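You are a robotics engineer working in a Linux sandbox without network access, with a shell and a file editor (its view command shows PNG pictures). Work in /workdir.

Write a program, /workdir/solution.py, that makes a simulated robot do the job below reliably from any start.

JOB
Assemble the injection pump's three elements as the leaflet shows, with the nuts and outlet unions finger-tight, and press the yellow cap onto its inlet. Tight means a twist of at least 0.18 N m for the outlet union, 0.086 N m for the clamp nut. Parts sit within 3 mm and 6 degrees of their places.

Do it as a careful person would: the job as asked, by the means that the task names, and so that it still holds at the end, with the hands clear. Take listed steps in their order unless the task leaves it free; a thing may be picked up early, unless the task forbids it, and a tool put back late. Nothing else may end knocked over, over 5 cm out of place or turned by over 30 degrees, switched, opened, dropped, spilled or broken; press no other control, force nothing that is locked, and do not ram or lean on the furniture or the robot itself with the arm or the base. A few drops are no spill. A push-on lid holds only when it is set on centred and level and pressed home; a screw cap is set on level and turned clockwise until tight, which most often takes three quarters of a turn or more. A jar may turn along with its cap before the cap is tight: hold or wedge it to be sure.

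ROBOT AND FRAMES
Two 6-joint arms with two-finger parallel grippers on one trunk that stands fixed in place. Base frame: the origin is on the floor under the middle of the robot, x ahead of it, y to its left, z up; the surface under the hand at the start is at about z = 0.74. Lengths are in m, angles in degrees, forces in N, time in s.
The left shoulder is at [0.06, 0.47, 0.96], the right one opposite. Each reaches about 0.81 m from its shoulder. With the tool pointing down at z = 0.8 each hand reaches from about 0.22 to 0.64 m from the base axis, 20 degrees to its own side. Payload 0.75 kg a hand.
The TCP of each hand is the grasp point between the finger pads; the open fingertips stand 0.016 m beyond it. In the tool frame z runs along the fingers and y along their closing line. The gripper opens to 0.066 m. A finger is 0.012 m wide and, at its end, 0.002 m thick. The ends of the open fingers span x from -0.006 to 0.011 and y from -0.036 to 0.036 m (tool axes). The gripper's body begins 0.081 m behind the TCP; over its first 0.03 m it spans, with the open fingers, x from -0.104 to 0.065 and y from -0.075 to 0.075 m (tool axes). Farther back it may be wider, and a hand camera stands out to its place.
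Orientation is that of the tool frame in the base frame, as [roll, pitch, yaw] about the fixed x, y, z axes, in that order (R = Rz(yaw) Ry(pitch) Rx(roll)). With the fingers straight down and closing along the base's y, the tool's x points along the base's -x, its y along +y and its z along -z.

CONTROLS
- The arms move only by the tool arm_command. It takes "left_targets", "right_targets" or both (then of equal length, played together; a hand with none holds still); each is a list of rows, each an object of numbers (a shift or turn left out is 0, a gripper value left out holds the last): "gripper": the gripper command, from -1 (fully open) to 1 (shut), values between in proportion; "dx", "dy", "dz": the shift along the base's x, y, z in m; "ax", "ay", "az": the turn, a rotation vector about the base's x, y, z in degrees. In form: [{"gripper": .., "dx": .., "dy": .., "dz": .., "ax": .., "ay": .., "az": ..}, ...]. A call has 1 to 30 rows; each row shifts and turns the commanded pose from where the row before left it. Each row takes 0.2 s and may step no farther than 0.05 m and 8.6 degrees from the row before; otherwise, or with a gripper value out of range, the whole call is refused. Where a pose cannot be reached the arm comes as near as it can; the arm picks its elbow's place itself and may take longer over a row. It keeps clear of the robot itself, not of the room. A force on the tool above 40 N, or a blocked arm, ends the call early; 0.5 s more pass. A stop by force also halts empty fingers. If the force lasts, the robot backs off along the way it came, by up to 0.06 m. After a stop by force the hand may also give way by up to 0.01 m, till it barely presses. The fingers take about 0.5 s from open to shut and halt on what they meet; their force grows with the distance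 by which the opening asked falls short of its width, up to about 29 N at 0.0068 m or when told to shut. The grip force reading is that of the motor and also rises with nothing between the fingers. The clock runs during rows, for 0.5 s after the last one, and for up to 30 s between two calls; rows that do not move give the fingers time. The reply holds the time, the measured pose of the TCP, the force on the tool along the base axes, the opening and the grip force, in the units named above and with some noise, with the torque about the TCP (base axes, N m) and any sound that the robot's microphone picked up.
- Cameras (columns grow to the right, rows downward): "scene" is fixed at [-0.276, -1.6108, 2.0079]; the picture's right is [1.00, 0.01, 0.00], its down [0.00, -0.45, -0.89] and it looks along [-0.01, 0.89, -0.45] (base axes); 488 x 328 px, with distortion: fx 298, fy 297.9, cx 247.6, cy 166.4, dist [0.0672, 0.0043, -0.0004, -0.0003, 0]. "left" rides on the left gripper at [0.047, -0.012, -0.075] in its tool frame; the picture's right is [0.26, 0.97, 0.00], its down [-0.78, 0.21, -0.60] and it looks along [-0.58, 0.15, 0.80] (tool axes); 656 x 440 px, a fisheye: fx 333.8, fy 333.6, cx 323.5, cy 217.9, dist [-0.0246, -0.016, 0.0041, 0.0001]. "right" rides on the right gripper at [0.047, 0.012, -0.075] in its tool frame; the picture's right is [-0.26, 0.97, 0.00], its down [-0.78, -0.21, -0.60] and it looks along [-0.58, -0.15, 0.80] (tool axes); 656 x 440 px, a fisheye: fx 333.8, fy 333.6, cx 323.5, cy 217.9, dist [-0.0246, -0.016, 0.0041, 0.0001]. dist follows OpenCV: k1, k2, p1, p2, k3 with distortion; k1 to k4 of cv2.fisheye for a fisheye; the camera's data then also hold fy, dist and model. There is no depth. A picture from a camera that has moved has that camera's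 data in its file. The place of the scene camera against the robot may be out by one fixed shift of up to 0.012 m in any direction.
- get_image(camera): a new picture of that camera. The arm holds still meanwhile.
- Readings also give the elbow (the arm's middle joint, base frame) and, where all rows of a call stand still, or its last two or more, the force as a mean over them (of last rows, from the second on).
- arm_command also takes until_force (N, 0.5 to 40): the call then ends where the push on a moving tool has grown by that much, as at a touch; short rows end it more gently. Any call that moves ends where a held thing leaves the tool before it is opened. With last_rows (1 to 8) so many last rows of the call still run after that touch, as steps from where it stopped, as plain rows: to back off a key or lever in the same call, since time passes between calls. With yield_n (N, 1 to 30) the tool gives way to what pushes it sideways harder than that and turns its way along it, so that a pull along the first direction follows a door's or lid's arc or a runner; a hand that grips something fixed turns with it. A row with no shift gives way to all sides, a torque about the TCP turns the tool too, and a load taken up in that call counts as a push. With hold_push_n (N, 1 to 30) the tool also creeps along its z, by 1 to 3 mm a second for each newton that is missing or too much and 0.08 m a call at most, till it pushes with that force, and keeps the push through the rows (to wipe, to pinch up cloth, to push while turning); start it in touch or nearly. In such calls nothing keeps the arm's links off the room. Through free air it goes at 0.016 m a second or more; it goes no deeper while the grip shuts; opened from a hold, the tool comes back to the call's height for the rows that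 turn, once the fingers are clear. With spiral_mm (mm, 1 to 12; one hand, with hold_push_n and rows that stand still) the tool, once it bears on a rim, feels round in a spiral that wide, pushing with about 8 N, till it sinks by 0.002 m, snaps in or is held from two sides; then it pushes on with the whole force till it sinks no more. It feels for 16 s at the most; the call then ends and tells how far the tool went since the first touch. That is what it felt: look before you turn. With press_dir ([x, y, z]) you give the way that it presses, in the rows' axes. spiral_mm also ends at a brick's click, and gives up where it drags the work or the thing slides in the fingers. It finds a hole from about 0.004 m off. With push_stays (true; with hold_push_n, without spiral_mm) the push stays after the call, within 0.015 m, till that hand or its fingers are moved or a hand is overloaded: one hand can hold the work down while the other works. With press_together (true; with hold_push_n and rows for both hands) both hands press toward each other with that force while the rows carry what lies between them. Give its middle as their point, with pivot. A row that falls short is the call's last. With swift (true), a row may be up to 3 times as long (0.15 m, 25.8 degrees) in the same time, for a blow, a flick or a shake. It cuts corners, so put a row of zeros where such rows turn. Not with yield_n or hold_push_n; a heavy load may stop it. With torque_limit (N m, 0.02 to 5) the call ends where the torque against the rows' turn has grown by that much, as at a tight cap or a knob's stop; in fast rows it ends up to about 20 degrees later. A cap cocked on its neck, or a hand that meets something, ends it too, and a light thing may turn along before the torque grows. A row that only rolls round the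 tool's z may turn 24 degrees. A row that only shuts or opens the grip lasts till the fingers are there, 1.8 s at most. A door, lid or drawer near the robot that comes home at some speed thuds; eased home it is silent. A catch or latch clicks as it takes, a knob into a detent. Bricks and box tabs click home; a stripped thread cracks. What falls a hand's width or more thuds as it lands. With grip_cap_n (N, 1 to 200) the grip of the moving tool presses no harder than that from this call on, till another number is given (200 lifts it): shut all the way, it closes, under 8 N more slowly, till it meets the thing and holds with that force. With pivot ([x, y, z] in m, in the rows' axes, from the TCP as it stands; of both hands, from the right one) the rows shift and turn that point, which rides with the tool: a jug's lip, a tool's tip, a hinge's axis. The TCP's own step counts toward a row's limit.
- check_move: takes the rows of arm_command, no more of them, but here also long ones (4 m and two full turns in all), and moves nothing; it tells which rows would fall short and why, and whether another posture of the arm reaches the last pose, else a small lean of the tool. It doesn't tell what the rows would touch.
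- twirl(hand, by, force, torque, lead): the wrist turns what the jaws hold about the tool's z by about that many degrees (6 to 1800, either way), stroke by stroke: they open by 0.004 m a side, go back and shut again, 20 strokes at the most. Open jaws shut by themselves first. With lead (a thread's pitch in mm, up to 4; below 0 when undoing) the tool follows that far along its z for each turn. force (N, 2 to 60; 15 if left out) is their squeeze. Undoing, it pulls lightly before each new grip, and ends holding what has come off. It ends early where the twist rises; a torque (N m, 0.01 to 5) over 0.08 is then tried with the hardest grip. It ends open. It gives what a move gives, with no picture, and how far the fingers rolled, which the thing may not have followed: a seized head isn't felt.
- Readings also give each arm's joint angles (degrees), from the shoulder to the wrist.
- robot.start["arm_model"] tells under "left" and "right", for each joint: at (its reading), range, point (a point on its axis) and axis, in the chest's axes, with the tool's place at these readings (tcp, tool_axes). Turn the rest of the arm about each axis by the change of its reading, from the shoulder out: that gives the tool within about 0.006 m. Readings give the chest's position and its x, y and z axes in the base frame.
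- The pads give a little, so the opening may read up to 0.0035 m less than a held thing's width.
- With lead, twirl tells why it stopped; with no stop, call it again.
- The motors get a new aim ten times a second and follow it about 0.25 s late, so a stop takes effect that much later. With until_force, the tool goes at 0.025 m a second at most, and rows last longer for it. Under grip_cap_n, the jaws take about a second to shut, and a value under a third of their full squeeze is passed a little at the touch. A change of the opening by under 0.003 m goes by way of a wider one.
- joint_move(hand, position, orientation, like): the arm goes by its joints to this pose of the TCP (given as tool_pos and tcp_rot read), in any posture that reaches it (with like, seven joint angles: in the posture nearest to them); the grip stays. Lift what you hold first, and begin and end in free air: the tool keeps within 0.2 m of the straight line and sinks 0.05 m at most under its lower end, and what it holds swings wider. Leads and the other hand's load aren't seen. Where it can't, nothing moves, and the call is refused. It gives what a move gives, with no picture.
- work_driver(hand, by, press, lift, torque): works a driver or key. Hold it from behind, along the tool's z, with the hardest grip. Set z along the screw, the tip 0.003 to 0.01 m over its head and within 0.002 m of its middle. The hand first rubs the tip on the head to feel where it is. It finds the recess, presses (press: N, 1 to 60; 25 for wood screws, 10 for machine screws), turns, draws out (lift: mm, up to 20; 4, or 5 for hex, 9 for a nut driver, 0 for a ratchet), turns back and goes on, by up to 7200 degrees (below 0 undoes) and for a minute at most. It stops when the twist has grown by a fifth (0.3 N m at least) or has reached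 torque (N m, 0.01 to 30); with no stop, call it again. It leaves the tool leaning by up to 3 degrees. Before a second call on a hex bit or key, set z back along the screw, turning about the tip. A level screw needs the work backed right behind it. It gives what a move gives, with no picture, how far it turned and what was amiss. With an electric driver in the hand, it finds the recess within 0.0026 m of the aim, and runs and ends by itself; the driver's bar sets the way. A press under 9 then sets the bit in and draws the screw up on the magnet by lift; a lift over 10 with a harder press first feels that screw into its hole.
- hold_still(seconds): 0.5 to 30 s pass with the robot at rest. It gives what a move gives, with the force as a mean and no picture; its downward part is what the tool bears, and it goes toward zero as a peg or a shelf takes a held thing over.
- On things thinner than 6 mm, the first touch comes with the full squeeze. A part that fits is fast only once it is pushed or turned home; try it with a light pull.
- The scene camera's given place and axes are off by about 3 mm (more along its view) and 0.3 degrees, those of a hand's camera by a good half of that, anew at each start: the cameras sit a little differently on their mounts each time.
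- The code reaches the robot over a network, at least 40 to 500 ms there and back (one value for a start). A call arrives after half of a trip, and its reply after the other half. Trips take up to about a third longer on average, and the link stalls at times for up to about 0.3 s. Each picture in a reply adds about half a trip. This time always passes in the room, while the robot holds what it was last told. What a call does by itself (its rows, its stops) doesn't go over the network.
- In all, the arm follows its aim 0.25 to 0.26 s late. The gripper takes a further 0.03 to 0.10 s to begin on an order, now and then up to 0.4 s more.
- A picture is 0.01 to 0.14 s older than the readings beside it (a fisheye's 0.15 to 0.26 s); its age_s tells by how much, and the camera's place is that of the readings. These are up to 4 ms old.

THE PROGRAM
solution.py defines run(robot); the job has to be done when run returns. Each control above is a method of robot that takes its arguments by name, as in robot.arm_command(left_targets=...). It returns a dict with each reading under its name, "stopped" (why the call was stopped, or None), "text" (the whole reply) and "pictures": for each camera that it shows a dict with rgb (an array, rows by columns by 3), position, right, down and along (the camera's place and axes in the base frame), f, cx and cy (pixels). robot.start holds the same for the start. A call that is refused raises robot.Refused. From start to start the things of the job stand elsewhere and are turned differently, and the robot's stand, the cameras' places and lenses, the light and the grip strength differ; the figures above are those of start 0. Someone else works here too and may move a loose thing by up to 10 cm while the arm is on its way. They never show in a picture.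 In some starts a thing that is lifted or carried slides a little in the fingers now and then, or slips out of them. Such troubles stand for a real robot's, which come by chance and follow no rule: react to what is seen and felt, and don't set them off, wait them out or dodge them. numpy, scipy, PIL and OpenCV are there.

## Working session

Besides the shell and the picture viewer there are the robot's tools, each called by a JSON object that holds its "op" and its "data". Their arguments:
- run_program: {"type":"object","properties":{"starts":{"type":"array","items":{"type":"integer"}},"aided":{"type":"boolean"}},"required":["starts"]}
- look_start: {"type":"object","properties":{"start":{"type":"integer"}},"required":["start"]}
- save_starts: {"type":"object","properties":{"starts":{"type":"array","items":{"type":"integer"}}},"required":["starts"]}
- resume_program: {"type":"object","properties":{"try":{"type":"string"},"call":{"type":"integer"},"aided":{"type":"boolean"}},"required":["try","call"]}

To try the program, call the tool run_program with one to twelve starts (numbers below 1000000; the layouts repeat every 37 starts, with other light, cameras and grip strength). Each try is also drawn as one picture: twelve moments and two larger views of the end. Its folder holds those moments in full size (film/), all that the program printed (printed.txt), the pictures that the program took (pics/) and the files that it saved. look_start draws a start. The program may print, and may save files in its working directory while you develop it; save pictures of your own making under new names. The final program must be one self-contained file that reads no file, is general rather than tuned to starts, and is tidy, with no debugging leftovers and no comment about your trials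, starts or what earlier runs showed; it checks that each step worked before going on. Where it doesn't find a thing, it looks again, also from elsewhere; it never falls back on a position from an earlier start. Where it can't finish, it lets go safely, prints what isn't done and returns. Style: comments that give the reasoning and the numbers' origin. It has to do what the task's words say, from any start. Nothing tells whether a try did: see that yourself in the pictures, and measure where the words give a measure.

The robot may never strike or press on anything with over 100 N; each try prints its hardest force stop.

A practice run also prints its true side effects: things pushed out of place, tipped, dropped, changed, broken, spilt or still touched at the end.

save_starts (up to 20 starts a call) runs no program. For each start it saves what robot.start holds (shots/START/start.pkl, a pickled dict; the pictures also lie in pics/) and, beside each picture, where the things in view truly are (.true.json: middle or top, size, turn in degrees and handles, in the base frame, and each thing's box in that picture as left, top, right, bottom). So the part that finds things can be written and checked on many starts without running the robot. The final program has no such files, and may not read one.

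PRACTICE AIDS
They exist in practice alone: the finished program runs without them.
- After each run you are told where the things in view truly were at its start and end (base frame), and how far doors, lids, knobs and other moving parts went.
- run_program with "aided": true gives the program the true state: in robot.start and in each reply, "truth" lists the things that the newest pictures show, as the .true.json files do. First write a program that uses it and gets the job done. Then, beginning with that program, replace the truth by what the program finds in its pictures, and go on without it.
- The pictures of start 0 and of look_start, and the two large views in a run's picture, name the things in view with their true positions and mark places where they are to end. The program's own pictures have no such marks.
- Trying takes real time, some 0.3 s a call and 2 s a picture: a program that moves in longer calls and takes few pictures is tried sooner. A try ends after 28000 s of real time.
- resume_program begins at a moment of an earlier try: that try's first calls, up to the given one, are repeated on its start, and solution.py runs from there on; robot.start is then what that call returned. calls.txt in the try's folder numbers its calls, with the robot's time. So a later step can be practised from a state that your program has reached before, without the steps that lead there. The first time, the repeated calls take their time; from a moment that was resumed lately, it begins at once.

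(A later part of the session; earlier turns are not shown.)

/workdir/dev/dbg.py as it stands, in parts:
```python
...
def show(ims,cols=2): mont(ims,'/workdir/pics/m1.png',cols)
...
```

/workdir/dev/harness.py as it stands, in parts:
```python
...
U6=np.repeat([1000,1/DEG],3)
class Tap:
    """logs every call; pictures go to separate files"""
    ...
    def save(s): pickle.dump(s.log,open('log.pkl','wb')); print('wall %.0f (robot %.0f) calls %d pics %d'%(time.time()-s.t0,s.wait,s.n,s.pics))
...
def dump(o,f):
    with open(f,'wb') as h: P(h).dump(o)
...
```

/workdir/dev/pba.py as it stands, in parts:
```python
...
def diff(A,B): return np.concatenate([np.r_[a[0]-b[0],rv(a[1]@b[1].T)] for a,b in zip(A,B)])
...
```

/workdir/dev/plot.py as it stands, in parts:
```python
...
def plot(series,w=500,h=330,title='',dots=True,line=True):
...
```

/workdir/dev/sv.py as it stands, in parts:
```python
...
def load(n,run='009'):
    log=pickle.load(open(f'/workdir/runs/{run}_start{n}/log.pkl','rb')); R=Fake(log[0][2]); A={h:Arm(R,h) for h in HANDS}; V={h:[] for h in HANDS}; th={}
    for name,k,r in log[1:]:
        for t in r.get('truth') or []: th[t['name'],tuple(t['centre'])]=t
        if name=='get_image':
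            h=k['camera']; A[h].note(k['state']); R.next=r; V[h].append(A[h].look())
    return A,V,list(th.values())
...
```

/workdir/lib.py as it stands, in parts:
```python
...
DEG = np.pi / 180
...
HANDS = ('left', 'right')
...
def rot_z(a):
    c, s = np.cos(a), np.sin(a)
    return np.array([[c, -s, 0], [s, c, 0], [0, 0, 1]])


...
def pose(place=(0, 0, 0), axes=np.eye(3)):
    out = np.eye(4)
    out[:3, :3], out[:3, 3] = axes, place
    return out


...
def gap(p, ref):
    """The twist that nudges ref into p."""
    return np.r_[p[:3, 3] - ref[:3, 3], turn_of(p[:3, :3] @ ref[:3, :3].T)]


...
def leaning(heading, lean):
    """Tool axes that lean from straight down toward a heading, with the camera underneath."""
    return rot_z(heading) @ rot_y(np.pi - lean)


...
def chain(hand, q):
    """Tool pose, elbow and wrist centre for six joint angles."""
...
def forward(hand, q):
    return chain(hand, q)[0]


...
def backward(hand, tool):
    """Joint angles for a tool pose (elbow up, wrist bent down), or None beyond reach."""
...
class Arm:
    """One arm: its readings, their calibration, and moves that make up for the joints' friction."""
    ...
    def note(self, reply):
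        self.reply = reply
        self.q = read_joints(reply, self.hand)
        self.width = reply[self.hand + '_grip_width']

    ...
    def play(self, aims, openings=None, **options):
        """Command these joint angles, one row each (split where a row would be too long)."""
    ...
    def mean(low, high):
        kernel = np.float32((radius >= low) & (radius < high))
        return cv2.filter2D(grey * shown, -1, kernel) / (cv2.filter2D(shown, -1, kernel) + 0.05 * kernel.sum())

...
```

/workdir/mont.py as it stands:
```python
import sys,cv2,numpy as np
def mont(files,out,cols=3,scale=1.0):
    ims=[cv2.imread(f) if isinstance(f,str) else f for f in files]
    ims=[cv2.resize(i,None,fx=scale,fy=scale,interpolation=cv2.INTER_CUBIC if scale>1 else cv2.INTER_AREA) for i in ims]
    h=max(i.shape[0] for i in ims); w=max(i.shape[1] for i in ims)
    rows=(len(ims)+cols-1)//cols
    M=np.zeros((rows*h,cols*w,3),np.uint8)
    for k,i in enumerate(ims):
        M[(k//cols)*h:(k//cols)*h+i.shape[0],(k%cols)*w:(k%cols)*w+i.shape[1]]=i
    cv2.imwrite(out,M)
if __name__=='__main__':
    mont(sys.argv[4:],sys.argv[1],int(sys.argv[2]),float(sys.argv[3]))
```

{"op": "run_program", "data": {"starts": [0,1,2,3]}}

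```text
start 0: the program ran to its end; ended at 270 s after 170 calls; force stops 0; side effects: none; picture: runs/016_start0/film.png
truly, at the start (base frame, m): flanged barrel middle [0.65, 0.363, 0.776], turned -90.0 degrees; valve seat middle [0.453, 0.29, 0.751], turned -72.0 degrees; delivery valve middle [0.495, 0.353, 0.759], turned -90.0 degrees; delivery spring middle [0.498, -0.182, 0.755], turned -103.0 degrees; flanged barrel middle [0.65, 0.305, 0.776], turned -90.0 degrees; valve seat middle [0.529, 0.255, 0.751], turned -97.0 degrees; delivery valve middle [0.495, 0.295, 0.759], turned -90.0 degrees; delivery spring middle [0.495, -0.239, 0.755], turned -89.0 degrees; flanged barrel middle [0.65, 0.247, 0.776], turned -90.0 degrees; valve seat middle [0.443, 0.117, 0.751], turned -79.0 degrees; delivery valve middle [0.495, 0.237, 0.759], turned -90.0 degrees; delivery spring middle [0.503, -0.289, 0.755], turned -84.0 degrees; clamp plate middle [0.65, -0.28, 0.759], turned -90.0 degrees; outlet union middle [0.676, -0.125, 0.769], turned -80.0 degrees; outlet union middle [0.575, -0.222, 0.769], turned -90.0 degrees; outlet union middle [0.578, -0.331, 0.769], turned -101.0 degrees
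truly, at the end (base frame, m): flanged barrel middle [0.65, 0.363, 0.776], turned -90.0 degrees; valve seat middle [0.453, 0.29, 0.751], turned -72.0 degrees; delivery valve middle [0.495, 0.353, 0.759], turned -90.0 degrees; delivery spring middle [0.498, -0.182, 0.755], turned -103.0 degrees; flanged barrel middle [0.65, 0.305, 0.776], turned -90.0 degrees; valve seat middle [0.529, 0.255, 0.751], turned -97.0 degrees; delivery valve middle [0.495, 0.295, 0.759], turned -90.0 degrees; delivery spring middle [0.495, -0.239, 0.755], turned -89.0 degrees; flanged barrel middle [0.65, 0.247, 0.776], turned -90.0 degrees; valve seat middle [0.443, 0.117, 0.751], turned -79.0 degrees; delivery valve middle [0.495, 0.237, 0.759], turned -90.0 degrees; delivery spring middle [0.503, -0.289, 0.755], turned -84.0 degrees; clamp plate middle [0.65, -0.28, 0.759], turned -90.0 degrees; outlet union middle [0.676, -0.125, 0.769], turned -80.0 degrees; outlet union middle [0.575, -0.222, 0.769], turned -90.0 degrees; outlet union middle [0.578, -0.331, 0.769], turned -101.0 degrees
wall 320 (robot 319) calls 170 pics 0

start 1: the program ran to its end; ended at 256 s after 170 calls; force stops 0; side effects: none; picture: runs/016_start1/film.png
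truly, at the start (base frame, m): flanged barrel middle [0.65, 0.363, 0.776], turned -90.0 degrees; valve seat middle [0.551, 0.361, 0.751], turned -93.0 degrees; delivery valve middle [0.495, 0.353, 0.759], turned -90.0 degrees; delivery spring middle [0.488, -0.183, 0.755], turned -84.0 degrees; flanged barrel middle [0.65, 0.305, 0.776], turned -90.0 degrees; valve seat middle [0.443, 0.211, 0.751], turned -110.0 degrees; delivery valve middle [0.495, 0.295, 0.759], turned -90.0 degrees; delivery spring middle [0.503, -0.245, 0.755], turned -83.0 degrees; flanged barrel middle [0.65, 0.247, 0.776], turned -90.0 degrees; valve seat middle [0.564, 0.237, 0.751], turned -118.0 degrees; delivery valve middle [0.495, 0.237, 0.759], turned -90.0 degrees; delivery spring middle [0.491, -0.3, 0.755], turned -83.0 degrees; clamp plate middle [0.65, -0.28, 0.759], turned -90.0 degrees; outlet union middle [0.582, -0.195, 0.769], turned -71.0 degrees; outlet union middle [0.594, -0.276, 0.769], turned -83.0 degrees; outlet union middle [0.569, -0.329, 0.769], turned -93.0 degrees
truly, at the end (base frame, m): flanged barrel middle [0.65, 0.363, 0.776], turned -90.0 degrees; valve seat middle [0.551, 0.361, 0.751], turned -93.0 degrees; delivery valve middle [0.495, 0.353, 0.759], turned -90.0 degrees; delivery spring middle [0.488, -0.183, 0.755], turned -84.0 degrees; flanged barrel middle [0.65, 0.305, 0.776], turned -90.0 degrees; valve seat middle [0.443, 0.211, 0.751], turned -110.0 degrees; delivery valve middle [0.495, 0.295, 0.759], turned -90.0 degrees; delivery spring middle [0.503, -0.245, 0.755], turned -83.0 degrees; flanged barrel middle [0.65, 0.247, 0.776], turned -90.0 degrees; valve seat middle [0.564, 0.237, 0.751], turned -118.0 degrees; delivery valve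 middle [0.495, 0.237, 0.759], turned -90.0 degrees; delivery spring middle [0.491, -0.3, 0.755], turned -83.0 degrees; clamp plate middle [0.65, -0.28, 0.759], turned -90.0 degrees; outlet union middle [0.582, -0.195, 0.769], turned -71.0 degrees; outlet union middle [0.594, -0.276, 0.769], turned -83.0 degrees; outlet union middle [0.569, -0.329, 0.769], turned -93.0 degrees
wall 305 (robot 304) calls 170 pics 0

start 2: the program ran to its end; ended at 259 s after 170 calls; force stops 0; side effects: none; picture: runs/016_start2/film.png
truly, at the start (base frame, m): flanged barrel middle [0.65, 0.363, 0.776], turned -90.0 degrees; delivery valve middle [0.495, 0.353, 0.759], turned -90.0 degrees; delivery spring middle [0.487, -0.206, 0.755], turned -89.0 degrees; flanged barrel middle [0.65, 0.305, 0.776], turned -90.0 degrees; delivery valve middle [0.495, 0.295, 0.759], turned -90.0 degrees; delivery spring middle [0.501, -0.259, 0.755], turned -94.0 degrees; flanged barrel middle [0.65, 0.247, 0.776], turned -90.0 degrees; valve seat middle [0.545, 0.208, 0.751], turned -97.0 degrees; delivery valve middle [0.495, 0.237, 0.759], turned -90.0 degrees; delivery spring middle [0.492, -0.296, 0.755], turned -97.0 degrees; clamp plate middle [0.65, -0.28, 0.759], turned -90.0 degrees; outlet union middle [0.443, -0.076, 0.769], turned -74.0 degrees; outlet union middle [0.595, -0.205, 0.769], turned -71.0 degrees; outlet union middle [0.465, -0.359, 0.769], turned -87.0 degrees; clamp nut middle [0.552, -0.295, 0.746], turned -115.0 degrees
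truly, at the end (base frame, m): flanged barrel middle [0.65, 0.363, 0.776], turned -90.0 degrees; delivery valve middle [0.495, 0.353, 0.759], turned -90.0 degrees; flanged barrel middle [0.65, 0.305, 0.776], turned -90.0 degrees; delivery valve middle [0.495, 0.295, 0.759], turned -90.0 degrees; flanged barrel middle [0.65, 0.247, 0.776], turned -90.0 degrees; valve seat middle [0.545, 0.208, 0.751], turned -97.0 degrees; delivery valve middle [0.495, 0.237, 0.759], turned -90.0 degrees; delivery spring middle [0.492, -0.296, 0.755], turned -97.0 degrees; clamp plate middle [0.65, -0.28, 0.759], turned -90.0 degrees; outlet union middle [0.443, -0.076, 0.769], turned -74.0 degrees; outlet union middle [0.595, -0.205, 0.769], turned -71.0 degrees; outlet union middle [0.465, -0.359, 0.769], turned -87.0 degrees; clamp nut middle [0.47, -0.423, 0.746], turned -101.0 degrees; clamp nut middle [0.552, -0.295, 0.746], turned -115.0 degrees
wall 311 (robot 310) calls 170 pics 0

start 3: the program ran to its end; ended at 228 s after 170 calls; force stops 0; side effects: none; picture: runs/016_start3/film.png
truly, at the start (base frame, m): flanged barrel middle [0.65, 0.363, 0.776], turned -90.0 degrees; valve seat middle [0.443, 0.368, 0.751], turned -72.0 degrees; delivery spring middle [0.497, -0.22, 0.755], turned -89.0 degrees; flanged barrel middle [0.65, 0.305, 0.776], turned -90.0 degrees; valve seat middle [0.547, 0.335, 0.751], turned -101.0 degrees; delivery valve middle [0.495, 0.295, 0.759], turned -90.0 degrees; delivery spring middle [0.494, -0.272, 0.755], turned -96.0 degrees; flanged barrel middle [0.65, 0.247, 0.776], turned -90.0 degrees; valve seat middle [0.559, 0.26, 0.751], turned -123.0 degrees; delivery spring middle [0.495, -0.308, 0.755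], turned -90.0 degrees; clamp plate middle [0.65, -0.28, 0.759], turned -90.0 degrees; outlet union middle [0.448, -0.084, 0.769], turned -75.0 degrees; outlet union middle [0.561, -0.241, 0.769], turned -113.0 degrees; outlet union middle [0.575, -0.317, 0.769], turned -64.0 degrees; clamp nut middle [0.455, -0.359, 0.746], turned -54.0 degrees; dust cap middle [0.598, 0.463, 0.748], turned -100.0 degrees
truly, at the end (base frame, m): flanged barrel middle [0.65, 0.363, 0.776], turned -90.0 degrees; valve seat middle [0.443, 0.368, 0.751], turned -72.0 degrees; delivery spring middle [0.497, -0.22, 0.755], turned -89.0 degrees; flanged barrel middle [0.65, 0.305, 0.776], turned -90.0 degrees; valve seat middle [0.547, 0.335, 0.751], turned -101.0 degrees; delivery valve middle [0.495, 0.295, 0.759], turned -90.0 degrees; delivery spring middle [0.494, -0.272, 0.755], turned -96.0 degrees; flanged barrel middle [0.65, 0.247, 0.776], turned -90.0 degrees; valve seat middle [0.559, 0.26, 0.751], turned -123.0 degrees; delivery spring middle [0.495, -0.308, 0.755], turned -90.0 degrees; clamp plate middle [0.65, -0.28, 0.759], turned -90.0 degrees; outlet union middle [0.448, -0.084, 0.769], turned -75.0 degrees; outlet union middle [0.561, -0.241, 0.769], turned -113.0 degrees; outlet union middle [0.575, -0.317, 0.769], turned -64.0 degrees; clamp nut middle [0.512, -0.363, 0.746], turned -81.0 degrees; clamp nut middle [0.455, -0.359, 0.746], turned -54.0 degrees
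wall 282 (robot 282) calls 170 pics 0
```

```bash
cd /workdir && cat > dev/jm1.py <<'EOF'
import sys; sys.path[:0]=['/workdir','/workdir/dev']
from dbg import *; from plot import plot
from scipy.optimize import least_squares
ims=[]
for st in range(4):
  D=pickle.load(open(f'/workdir/runs/016_start{st}/D.pkl','rb'))
  print('start',st,'dt',np.diff([d[3] for d in D])[2:14])
  for h in HANDS:
    E=[d for d in D if d[0]==h][:-1]; C=np.array([d[1] for d in E])/DEG; Q=np.array([d[2] for d in E])/DEG; t=np.array([d[3] for d in E]); kind=np.array([d[4]=='hs' for d in E])
    g=np.arange(len(E))//21; ok=np.arange(len(E))%21>0; dt=np.r_[0,np.diff(t)]; Qp=np.roll(Q,1,0); quant=360/4096
    out=[]
    for j in range(6):
        def f(p,ret=False):
            s=p[:4][g]; d=p[4:8][g]; T=p[8]; u=C[:,j]+s-Qp[:,j]; a=1-np.exp(-np.where(kind,dt,p[9])/T)
            pr=np.sign(u)*np.maximum(abs(u)-d,0)+a*np.clip(u,-d,d)
            return (u,Q[:,j]-Qp[:,j]) if ret else np.r_[(Q[:,j]-Qp[:,j]-pr)[ok],0.01*(p[9]-1),0.05*(p[4:8]-p[4:8].mean())]
        s0=[np.mean((Q-C)[g==k,j]) for k in range(4)]
        r=least_squares(f,np.r_[s0,[0.3]*4,10,1],loss='soft_l1',f_scale=0.05)
        print(' ',h[0],j,'s',r.x[:4],'d',r.x[4:8],'T %.1f tj %.1f'%tuple(r.x[8:]),'rms %.3f'%np.sqrt(np.mean(r.fun**2)))
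        if st==0 and h=='left':
            u,dq=f(r.x,True); ims.append(plot([(u[ok&~kind],dq[ok&~kind]),(u[kind],dq[kind])],line=False,title='j%d dq vs u'%j))
show(ims,3)
EOF
python3 dev/jm1.py
```

```text
start 0 dt [2.8 1.  1.1 1.1 2.8 1.  1.1 1.1 2.8 1.1 1.  1.1]
  l 0 s [-0.01  0.04 -0.02  0.02] d [0.23 0.14 0.16 0.2 ] T 51.9 tj 2.7 rms 0.061
  l 1 s [0.92 1.38 1.17 0.93] d [0.67 0.95 0.9  0.87] T 32.7 tj 0.9 rms 0.069
  l 2 s [0.32 0.42 0.51 0.25] d [0.54 0.5  0.53 0.55] T 9.2 tj 1.5 rms 0.094
  l 3 s [-0.   -0.01 -0.02 -0.  ] d [0.48 0.37 0.83 0.47] T 15.0 tj 9.7 rms 0.147
  l 4 s [0.1  0.23 0.17 0.14] d [0.32 0.21 0.36 0.23] T 10.1 tj 3.3 rms 0.128
  l 5 s [ 0.07  0.03 -0.15 -0.03] d [0.18 0.15 0.41 0.12] T 10.5 tj 0.7 rms 0.172
  r 0 s [-0.01 -0.    0.04 -0.01] d [0.27 0.22 0.2  0.27] T 23.4 tj 4.5 rms 0.060
  r 1 s [0.96 1.34 1.45 1.05] d [16.15 16.15 16.15 16.15] T 24.0 tj 10.4 rms 0.225
  r 2 s [0.41 0.59 0.42 0.29] d [0.56 0.6  0.61 0.5 ] T 15.1 tj 2.5 rms 0.097
  r 3 s [-0.    0.05 -0.06  0.02] d [0.41 0.27 0.28 0.29] T 9.8 tj 5.0 rms 0.143
  r 4 s [0.12 0.3  0.11 0.19] d [0.24 0.31 0.42 0.6 ] T 17.9 tj 7.8 rms 0.156
  r 5 s [ 0.09 -0.16  0.07  0.08] d [0.29 0.21 0.34 0.28] T 10.2 tj 1.8 rms 0.163
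start 1 dt [2.8 0.9 1.  0.9 2.8 1.1 1.1 1.  2.7 1.  1.  0.9]
  l 0 s [-0.03 -0.02 -0.01  0.04] d [0.2  0.14 0.19 0.19] T 21.4 tj 4.3 rms 0.050
  l 1 s [0.97 1.45 1.22 0.99] d [0.72 0.93 0.88 0.77] T 28.8 tj -0.3 rms 0.051
  l 2 s [0.31 0.26 0.42 0.36] d [0.59 0.44 0.44 0.4 ] T 8.9 tj 1.3 rms 0.127
  l 3 s [ 0.05 -0.03  0.07 -0.07] d [0.19 0.42 0.1  0.15] T 10.0 tj 1.4 rms 0.130
  l 4 s [0.07 0.41 0.19 0.14] d [1.41 0.53 0.45 1.17] T 10.0 tj 13.6 rms 0.139
  l 5 s [-0.15  0.07  0.04  0.02] d [0.12 0.11 0.29 0.25] T 10.0 tj 1.2 rms 0.168
  r 0 s [-0.01 -0.    0.05  0.02] d [0.21 0.13 0.16 0.23] T 18.9 tj 2.2 rms 0.047
  r 1 s [0.98 1.27 1.19 1.01] d [0.74 0.94 0.96 0.74] T 24.9 tj 0.6 rms 0.058
  r 2 s [0.33 0.32 0.47 0.29] d [0.42 0.84 0.4  0.46] T 9.7 tj 2.1 rms 0.107
  r 3 s [-0.06 -0.16  0.09  0.01] d [0.24 0.26 0.57 0.12] T 10.2 tj 3.2 rms 0.153
  r 4 s [0.14 0.19 0.16 0.06] d [0.29 0.31 0.23 0.16] T 10.4 tj 1.1 rms 0.156
  r 5 s [ 0.09  0.05 -0.07  0.06] d [0.29 0.38 0.57 0.34] T 19.4 tj 4.6 rms 0.155
start 2 dt [2.7 1.  1.  1.  2.7 1.2 1.  1.  2.8 1.  1.  0.9]
  l 0 s [-0.01  0.04  0.   -0.03] d [0.23 0.19 0.16 0.22] T 13.0 tj 3.9 rms 0.061
  l 1 s [0.98 1.36 1.19 1.11] d [0.71 0.93 0.88 0.7 ] T 30.0 tj 0.4 rms 0.058
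  l 2 s [0.32 0.48 0.35 0.21] d [0.45 0.39 0.44 0.44] T 9.4 tj 0.3 rms 0.078
  l 3 s [ 0.02 -0.08 -0.13 -0.04] d [0.48 0.18 0.15 0.26] T 10.1 tj 1.9 rms 0.143
  l 4 s [0.2  0.27 0.25 0.19] d [0.21 0.25 0.61 0.36] T 10.9 tj 5.8 rms 0.112
  l 5 s [ 0.11  0.13  0.06 -0.1 ] d [0.7  0.63 0.15 0.29] T 15.1 tj 8.3 rms 0.177
  r 0 s [ 0.    0.01 -0.01  0.01] d [0.18 0.15 0.1  0.15] T 24.9 tj 4.5 rms 0.063
  r 1 s [0.95 1.35 1.19 0.99] d [0.62 0.92 0.82 0.77] T 26.5 tj -0.3 rms 0.057
  r 2 s [0.36 0.41 0.52 0.36] d [0.38 0.46 0.44 0.56] T 9.9 tj 0.7 rms 0.100
  r 3 s [ 0.03 -0.07  0.11 -0.05] d [0.24 0.16 0.18 0.26] T 10.2 tj 1.7 rms 0.147
  r 4 s [0.1  0.26 0.26 0.04] d [0.47 0.2  0.2  0.3 ] T 16.5 tj 5.5 rms 0.154
  r 5 s [-0.02 -0.04 -0.3   0.06] d [0.11 0.18 0.47 0.26] T 10.0 tj 1.1 rms 0.227
start 3 dt [2.7 0.8 0.8 0.8 2.6 0.9 0.8 0.8 2.6 0.8 0.8 0.9]
  l 0 s [-0.02  0.04  0.    0.02] d [0.2  0.18 0.2  0.18] T 10.0 tj 1.0 rms 0.053
  l 1 s [0.95 1.38 1.18 0.98] d [0.75 0.99 0.98 0.81] T 25.1 tj 0.3 rms 0.051
  l 2 s [0.4  0.43 0.48 0.4 ] d [0.58 0.52 0.46 0.47] T 9.0 tj 1.4 rms 0.121
  l 3 s [-0.03 -0.07  0.01  0.03] d [0.34 0.29 0.19 0.2 ] T 10.3 tj 2.2 rms 0.142
  l 4 s [ 0.16  0.28  0.06 -0.04] d [0.55 0.21 0.38 0.29] T 9.9 tj 3.8 rms 0.133
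  l 5 s [ 0.07 -0.02 -0.11  0.07] d [0.48 0.82 0.61 0.1 ] T 15.9 tj 8.5 rms 0.169
  r 0 s [-0.01 -0.    0.01 -0.05] d [0.23 0.14 0.19 0.21] T 29.6 tj 5.0 rms 0.050
  r 1 s [0.96 1.19 1.26 1.06] d [0.74 0.78 0.89 0.77] T 27.3 tj 0.1 rms 0.047
  r 2 s [0.3  0.42 0.34 0.3 ] d [0.57 0.47 0.45 0.57] T 9.2 tj 1.0 rms 0.092
  r 3 s [ 0.09 -0.04  0.04  0.08] d [0.15 0.25 0.22 0.17] T 11.7 tj 3.3 rms 0.151
  r 4 s [0.24 0.21 0.27 0.08] d [0.06 0.12 0.02 0.07] T 10.0 tj 1.4 rms 0.131
  r 5 s [ 0.01 -0.02 -0.04 -0.03] d [0.37 1.28 0.28 0.41] T 13.6 tj 17.9 rms 0.163
```

View /workdir/pics/m1.png

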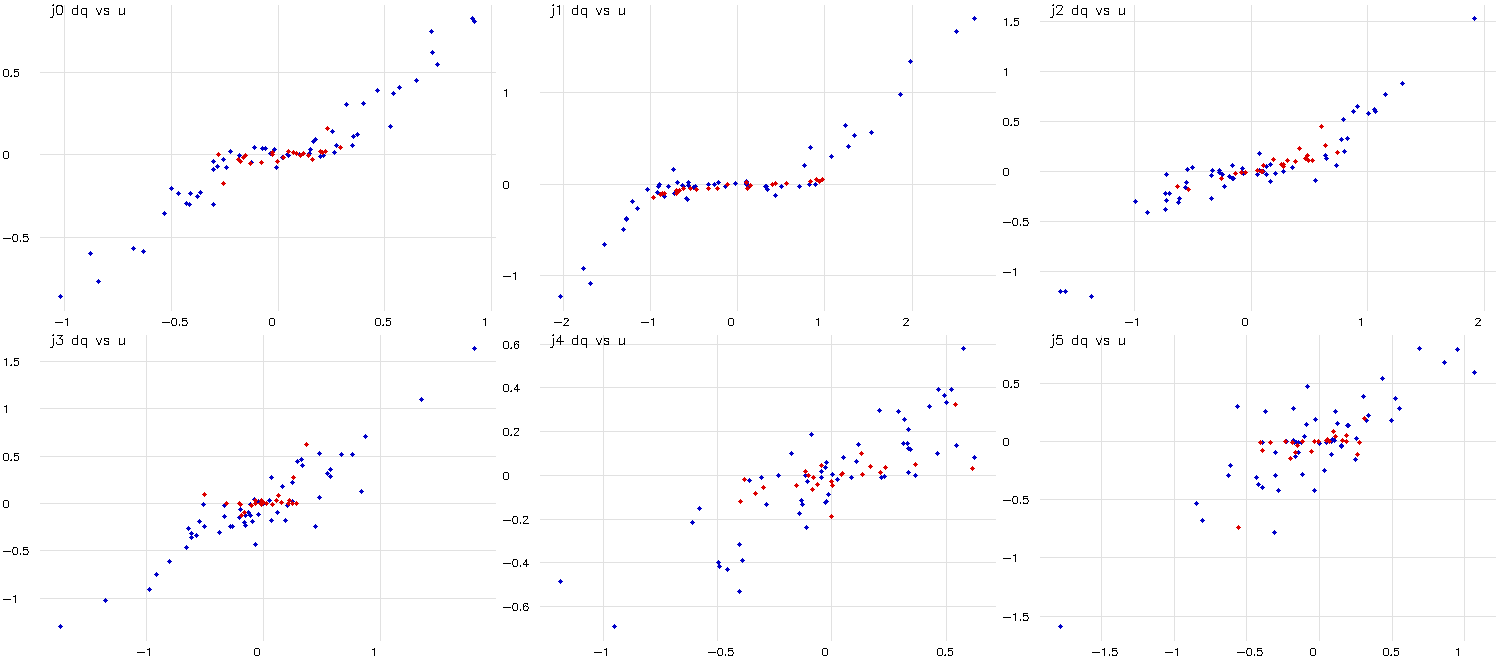

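```bash
cd /workdir && cat > solution.py <<'EOF'
import sys; sys.path[:0]=['/workdir','/workdir/dev']
from harness import *
def run(robot):
    R=Tap(robot); D=[]; st=int(os.getcwd().split('start')[-1]); h='left'
    arm=Arm(R,h)
    def jm(q):
        tool=forward(h,q); ang=Rotation.from_matrix(tool[:3,:3]).as_euler('xyz',degrees=True)
        arm.note(R.joint_move(hand=h,position=list(tool[:3,3]),orientation=list(ang),like=list(np.insert(q/DEG,2,0)))); arm.aim=q
    try:
        B=backward(h,pose((0.55,0.05,0.97),leaning(-42*DEG,38*DEG))); A=B-np.array([1,3,2,2,2,2])*DEG
        modes={0:['jm','r3'],1:['r30','e15'],2:['r3z5','jm2'],3:['steps','uf']}[st]
        jm(A)
        for m in modes:
            out=[];out0=[]
            for i in range(10):
                jm(A)
                if m=='jm': jm(B)
                if m=='jm2': jm(A+0.8*(B-A)); jm(A+0.95*(B-A)); jm(B)
                if m=='r3': arm.play(list(np.linspace(A,B,4)[1:]))
                if m=='r3z5': arm.play(list(np.linspace(A,B,4)[1:])+[B]*5)
                if m=='r30': arm.play(list(np.linspace(A,B,31)[1:]))
                if m=='e15': arm.play([B+(A-B)*0.7**k for k in range(1,15)]+[B])
                if m=='uf': arm.play(list(np.linspace(A,B,4)[1:]),until_force=39)
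                if m=='steps': arm.play([A+0.8*(B-A)]); arm.play([A+0.95*(B-A)]); arm.play([B])
                out0.append(arm.q-B); arm.note(R.hold_still(seconds=0.7)); out.append(arm.q-B)
            out=np.array(out); T=[gap(forward(h,B+o),forward(h,B)) for o in out]; H=rot_z(-42*DEG); T=np.array([np.r_[g[:3]@H,g[3:]@H]*U6 for g in T])
            print(m,'mean',out.mean(0)/DEG,'sd',out.std(0)/DEG,'cart sd',T.std(0),'settle',(out-out0).mean(0)/DEG); D.append((m,out,np.array(out0)))
        pickle.dump(D,open('D.pkl','wb'))
    finally: R.save()
EOF
```

```text
(no output)
```

{"op": "run_program", "data": {"starts": [0,1,2,3]}}

```text
start 0: the program ran to its end; ended at 81 s after 61 calls; force stops 0; side effects: none; picture: runs/017_start0/film.png
truly, at the start (base frame, m): flanged barrel middle [0.65, 0.363, 0.776], turned -90.0 degrees; valve seat middle [0.453, 0.29, 0.751], turned -72.0 degrees; delivery valve middle [0.495, 0.353, 0.759], turned -90.0 degrees; delivery spring middle [0.498, -0.182, 0.755], turned -103.0 degrees; flanged barrel middle [0.65, 0.305, 0.776], turned -90.0 degrees; valve seat middle [0.529, 0.255, 0.751], turned -97.0 degrees; delivery valve middle [0.495, 0.295, 0.759], turned -90.0 degrees; delivery spring middle [0.495, -0.239, 0.755], turned -89.0 degrees; flanged barrel middle [0.65, 0.247, 0.776], turned -90.0 degrees; valve seat middle [0.443, 0.117, 0.751], turned -79.0 degrees; delivery valve middle [0.495, 0.237, 0.759], turned -90.0 degrees; delivery spring middle [0.503, -0.289, 0.755], turned -84.0 degrees; clamp plate middle [0.65, -0.28, 0.759], turned -90.0 degrees; outlet union middle [0.676, -0.125, 0.769], turned -80.0 degrees; outlet union middle [0.575, -0.222, 0.769], turned -90.0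 degrees; outlet union middle [0.578, -0.331, 0.769], turned -101.0 degrees
truly, at the end (base frame, m): flanged barrel middle [0.65, 0.363, 0.776], turned -90.0 degrees; valve seat middle [0.453, 0.29, 0.751], turned -72.0 degrees; delivery valve middle [0.495, 0.353, 0.759], turned -90.0 degrees; delivery spring middle [0.498, -0.182, 0.755], turned -103.0 degrees; flanged barrel middle [0.65, 0.305, 0.776], turned -90.0 degrees; valve seat middle [0.529, 0.255, 0.751], turned -97.0 degrees; delivery valve middle [0.495, 0.295, 0.759], turned -90.0 degrees; delivery spring middle [0.495, -0.239, 0.755], turned -89.0 degrees; flanged barrel middle [0.65, 0.247, 0.776], turned -90.0 degrees; valve seat middle [0.443, 0.117, 0.751], turned -79.0 degrees; delivery valve middle [0.495, 0.237, 0.759], turned -90.0 degrees; delivery spring middle [0.503, -0.289, 0.755], turned -84.0 degrees; clamp plate middle [0.65, -0.28, 0.759], turned -90.0 degrees; outlet union middle [0.676, -0.125, 0.769], turned -80.0 degrees; outlet union middle [0.575, -0.222, 0.769], turned -90.0 degrees; outlet union middle [0.578, -0.331, 0.769], turned -101.0 degrees
jm mean [-0.02  0.48  0.07 -0.13  0.05 -0.22] sd [0.07 0.07 0.17 0.19 0.16 0.22] cart sd [0.24 0.35 0.68 0.09 0.1  0.1 ] settle [0.03 0.09 0.06 0.03 0.1  0.06]
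r3 mean [-0.17  0.42  0.12  0.01  0.08 -0.28] sd [0.13 0.19 0.35 0.24 0.18 0.23] cart sd [0.94 1.13 1.16 0.15 0.09 0.08] settle [ 0.01  0.03  0.09  0.06  0.03 -0.  ]
wall 101 (robot 101) calls 61 pics 0

start 1: the program ran to its end; ended at 157 s after 61 calls; force stops 0; side effects: none; picture: runs/017_start1/film.png
truly, at the start (base frame, m): flanged barrel middle [0.65, 0.363, 0.776], turned -90.0 degrees; valve seat middle [0.551, 0.361, 0.751], turned -93.0 degrees; delivery valve middle [0.495, 0.353, 0.759], turned -90.0 degrees; delivery spring middle [0.488, -0.183, 0.755], turned -84.0 degrees; flanged barrel middle [0.65, 0.305, 0.776], turned -90.0 degrees; valve seat middle [0.443, 0.211, 0.751], turned -110.0 degrees; delivery valve middle [0.495, 0.295, 0.759], turned -90.0 degrees; delivery spring middle [0.503, -0.245, 0.755], turned -83.0 degrees; flanged barrel middle [0.65, 0.247, 0.776], turned -90.0 degrees; valve seat middle [0.564, 0.237, 0.751], turned -118.0 degrees; delivery valve middle [0.495, 0.237, 0.759], turned -90.0 degrees; delivery spring middle [0.491, -0.3, 0.755], turned -83.0 degrees; clamp plate middle [0.65, -0.28, 0.759], turned -90.0 degrees; outlet union middle [0.582, -0.195, 0.769], turned -71.0 degrees; outlet union middle [0.594, -0.276, 0.769], turned -83.0 degrees; outlet union middle [0.569, -0.329, 0.769], turned -93.0 degrees
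truly, at the end (base frame, m): flanged barrel middle [0.65, 0.363, 0.776], turned -90.0 degrees; valve seat middle [0.551, 0.361, 0.751], turned -93.0 degrees; delivery valve middle [0.495, 0.353, 0.759], turned -90.0 degrees; delivery spring middle [0.488, -0.183, 0.755], turned -84.0 degrees; flanged barrel middle [0.65, 0.305, 0.776], turned -90.0 degrees; valve seat middle [0.443, 0.211, 0.751], turned -110.0 degrees; delivery valve middle [0.495, 0.295, 0.759], turned -90.0 degrees; delivery spring middle [0.503, -0.245, 0.755], turned -83.0 degrees; flanged barrel middle [0.65, 0.247, 0.776], turned -90.0 degrees; valve seat middle [0.564, 0.237, 0.751], turned -118.0 degrees; delivery valve middle [0.495, 0.237, 0.759], turned -90.0 degrees; delivery spring middle [0.491, -0.3, 0.755], turned -83.0 degrees; clamp plate middle [0.65, -0.28, 0.759], turned -90.0 degrees; outlet union middle [0.582, -0.195, 0.769], turned -71.0 degrees; outlet union middle [0.594, -0.276, 0.769], turned -83.0 degrees; outlet union middle [0.569, -0.329, 0.769], turned -93.0 degrees
r30 mean [-0.12  0.51  0.33 -0.05  0.   -0.21] sd [0.05 0.14 0.17 0.12 0.18 0.12] cart sd [0.5  0.42 1.22 0.06 0.22 0.06] settle [ 0.02  0.02  0.03 -0.01 -0.03  0.02]
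e15 mean [-0.09  0.52  0.45 -0.16  0.07 -0.11] sd [0.03 0.11 0.25 0.07 0.31 0.15] cart sd [0.38 0.3  0.89 0.08 0.18 0.11] settle [ 0.01  0.02  0.02 -0.   -0.02  0.01]
wall 197 (robot 196) calls 61 pics 0

start 2: the program ran to its end; ended at 106 s after 81 calls; force stops 0; side effects: none; picture: runs/017_start2/film.png
truly, at the start (base frame, m): flanged barrel middle [0.65, 0.363, 0.776], turned -90.0 degrees; delivery valve middle [0.495, 0.353, 0.759], turned -90.0 degrees; delivery spring middle [0.487, -0.206, 0.755], turned -89.0 degrees; flanged barrel middle [0.65, 0.305, 0.776], turned -90.0 degrees; delivery valve middle [0.495, 0.295, 0.759], turned -90.0 degrees; delivery spring middle [0.501, -0.259, 0.755], turned -94.0 degrees; flanged barrel middle [0.65, 0.247, 0.776], turned -90.0 degrees; valve seat middle [0.545, 0.208, 0.751], turned -97.0 degrees; delivery valve middle [0.495, 0.237, 0.759], turned -90.0 degrees; delivery spring middle [0.492, -0.296, 0.755], turned -97.0 degrees; clamp plate middle [0.65, -0.28, 0.759], turned -90.0 degrees; outlet union middle [0.443, -0.076, 0.769], turned -74.0 degrees; outlet union middle [0.595, -0.205, 0.769], turned -71.0 degrees; outlet union middle [0.465, -0.359, 0.769], turned -87.0 degrees; clamp nut middle [0.552, -0.295, 0.746], turned -115.0 degrees
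truly, at the end (base frame, m): flanged barrel middle [0.65, 0.363, 0.776], turned -90.0 degrees; delivery valve middle [0.495, 0.353, 0.759], turned -90.0 degrees; delivery spring middle [0.487, -0.206, 0.755], turned -89.0 degrees; flanged barrel middle [0.65, 0.305, 0.776], turned -90.0 degrees; delivery valve middle [0.495, 0.295, 0.759], turned -90.0 degrees; delivery spring middle [0.501, -0.259, 0.755], turned -94.0 degrees; flanged barrel middle [0.65, 0.247, 0.776], turned -90.0 degrees; valve seat middle [0.545, 0.208, 0.751], turned -97.0 degrees; delivery valve middle [0.495, 0.237, 0.759], turned -90.0 degrees; delivery spring middle [0.492, -0.296, 0.755], turned -97.0 degrees; clamp plate middle [0.65, -0.28, 0.759], turned -90.0 degrees; outlet union middle [0.443, -0.076, 0.769], turned -74.0 degrees; outlet union middle [0.595, -0.205, 0.769], turned -71.0 degrees; outlet union middle [0.465, -0.359, 0.769], turned -87.0 degrees; clamp nut middle [0.552, -0.295, 0.746], turned -115.0 degrees; leaflet middle [0.882, -0.064, 0.873], turned -84.0 degrees
r3z5 mean [-0.08  0.38  0.26 -0.22  0.01 -0.02] sd [0.1  0.18 0.26 0.2  0.2  0.29] cart sd [0.62 0.77 0.95 0.11 0.13 0.12] settle [ 0.    0.02  0.03 -0.    0.03  0.01]
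jm2 mean [-0.14  0.5   0.21 -0.17  0.16 -0.18] sd [0.06 0.12 0.1  0.14 0.18 0.23] cart sd [0.48 0.39 1.68 0.09 0.28 0.12] settle [ 0.02  0.03  0.04 -0.    0.01  0.02]
wall 134 (robot 134) calls 81 pics 0

start 3: the program ran to its end; ended at 100 s after 81 calls; force stops 0; side effects: none; picture: runs/017_start3/film.png
truly, at the start (base frame, m): flanged barrel middle [0.65, 0.363, 0.776], turned -90.0 degrees; valve seat middle [0.443, 0.368, 0.751], turned -72.0 degrees; delivery spring middle [0.497, -0.22, 0.755], turned -89.0 degrees; flanged barrel middle [0.65, 0.305, 0.776], turned -90.0 degrees; valve seat middle [0.547, 0.335, 0.751], turned -101.0 degrees; delivery valve middle [0.495, 0.295, 0.759], turned -90.0 degrees; delivery spring middle [0.494, -0.272, 0.755], turned -96.0 degrees; flanged barrel middle [0.65, 0.247, 0.776], turned -90.0 degrees; valve seat middle [0.559, 0.26, 0.751], turned -123.0 degrees; delivery spring middle [0.495, -0.308, 0.755], turned -90.0 degrees; clamp plate middle [0.65, -0.28, 0.759], turned -90.0 degrees; outlet union middle [0.448, -0.084, 0.769], turned -75.0 degrees; outlet union middle [0.561, -0.241, 0.769], turned -113.0 degrees; outlet union middle [0.575, -0.317, 0.769], turned -64.0 degrees; clamp nut middle [0.455, -0.359, 0.746], turned -54.0 degrees; dust cap middle [0.598, 0.463, 0.748], turned -100.0 degrees
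truly, at the end (base frame, m): flanged barrel middle [0.65, 0.363, 0.776], turned -90.0 degrees; valve seat middle [0.443, 0.368, 0.751], turned -72.0 degrees; delivery spring middle [0.497, -0.22, 0.755], turned -89.0 degrees; flanged barrel middle [0.65, 0.305, 0.776], turned -90.0 degrees; valve seat middle [0.547, 0.335, 0.751], turned -101.0 degrees; delivery valve middle [0.495, 0.295, 0.759], turned -90.0 degrees; delivery spring middle [0.494, -0.272, 0.755], turned -96.0 degrees; flanged barrel middle [0.65, 0.247, 0.776], turned -90.0 degrees; valve seat middle [0.559, 0.26, 0.751], turned -123.0 degrees; delivery valve middle [0.495, 0.237, 0.759], turned -90.0 degrees; delivery spring middle [0.495, -0.308, 0.755], turned -90.0 degrees; clamp plate middle [0.65, -0.28, 0.759], turned -90.0 degrees; outlet union middle [0.448, -0.084, 0.769], turned -75.0 degrees; outlet union middle [0.561, -0.241, 0.769], turned -113.0 degrees; outlet union middle [0.575, -0.317, 0.769], turned -64.0 degrees; clamp nut middle [0.455, -0.359, 0.746], turned -54.0 degrees
steps mean [-0.15  0.51  0.3   0.03  0.13 -0.31] sd [0.05 0.19 0.24 0.12 0.18 0.19] cart sd [0.59 0.38 1.55 0.08 0.21 0.1 ] settle [ 0.    0.03  0.03  0.03  0.01 -0.  ]
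uf mean [-0.13  0.49  0.18  0.02  0.19 -0.27] sd [0.09 0.15 0.23 0.23 0.17 0.24] cart sd [0.76 0.56 0.88 0.16 0.18 0.11] settle [0.   0.05 0.02 0.06 0.03 0.  ]
wall 130 (robot 129) calls 81 pics 0
```

```bash
cd /workdir && cat > dev/jm2.py <<'EOF'
import sys; sys.path[:0]=['/workdir','/workdir/dev']
from dbg import *; from plot import plot
from scipy.optimize import least_squares
def load(h,q,m=(0.8,0.9,0.35)):
    def U(q):
        t,e,w=chain(h,q); return m[0]*e[2]+m[1]*w[2]+m[2]*t[2,3]
    return -np.array([U(q+d)-U(q) for d in np.eye(6)*1e-5])/1e-5*9.81
rows=[]
for st in range(4):
  D=pickle.load(open(f'/workdir/runs/016_start{st}/D.pkl','rb'))
  for h in HANDS:
    E=[d for d in D if d[0]==h][:-1]
    for i in range(1,len(E)):
        if i%21: rows.append((E[i][1]/DEG,E[i-1][2]/DEG,E[i][2]/DEG,E[i][3]-E[i-1][3],E[i][4]=='hs',load(h,E[i][2]),st))
C,Qp,Q,dt,kind,L,S=map(np.array,zip(*rows)); print(L[::160],L.min(0),L.max(0))
rng=np.random.default_rng(0); Z=np.linspace(-2.5,2.5,21); W=np.exp(-Z**2/2); W/=W.sum()
for j in range(6):
    def f(p):
        s=p[0]*L[:,j]+p[5]; d=p[1]+p[2]*abs(L[:,j]); u=(C[:,j]+s-Qp[:,j])[:,None]+Z*[.07,.08,.15,.15,.15,.17][j]; d=d[:,None]; a=(1-np.exp(-np.where(kind,dt,0.8)/p[3]))[:,None]
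        pr=(np.sign(u)*np.maximum(abs(u)-d,0)+a*np.clip(u,-d,d))@W
        return np.r_[Q[:,j]-Qp[:,j]-pr,0.01*p[0],0.01*p[2],p[4],(p[5]*5)]
    r=least_squares(f,[0.1,0.3,0.0,10,0,0],loss='soft_l1',f_scale=0.1); print(j,'C %.3f d0 %.3f mu %.3f T %.1f'%tuple(r.x[:4]),'rms %.3f'%np.sqrt(np.mean(r.fun**2)))
EOF
python3 dev/jm2.py
```

```text
[[-0.    5.68  3.4   0.01  0.16 -0.  ]
 [-0.    5.67  3.4   0.01  0.15 -0.  ]
 [-0.    5.62  3.45  0.01  0.17 -0.  ]
 [-0.    5.6   3.45  0.01  0.17 -0.  ]] [-0.    5.48  3.18 -0.03 -0.05 -0.  ] [-0.    8.74  4.06  0.02  0.42 -0.  ]
0 C 0.000 d0 0.159 mu 0.000 T 16115329.0 rms 0.064
1 C 0.156 d0 0.255 mu 0.084 T 35.8 rms 0.065
2 C 0.104 d0 0.654 mu -0.053 T 14.1 rms 0.116
3 C -1.339 d0 0.203 mu 0.918 T 11812631.7 rms 0.159
4 C 0.337 d0 0.195 mu -0.013 T 58429.2 rms 0.162
5 C 0.000 d0 0.211 mu -0.000 T 1600809.8 rms 0.198
```

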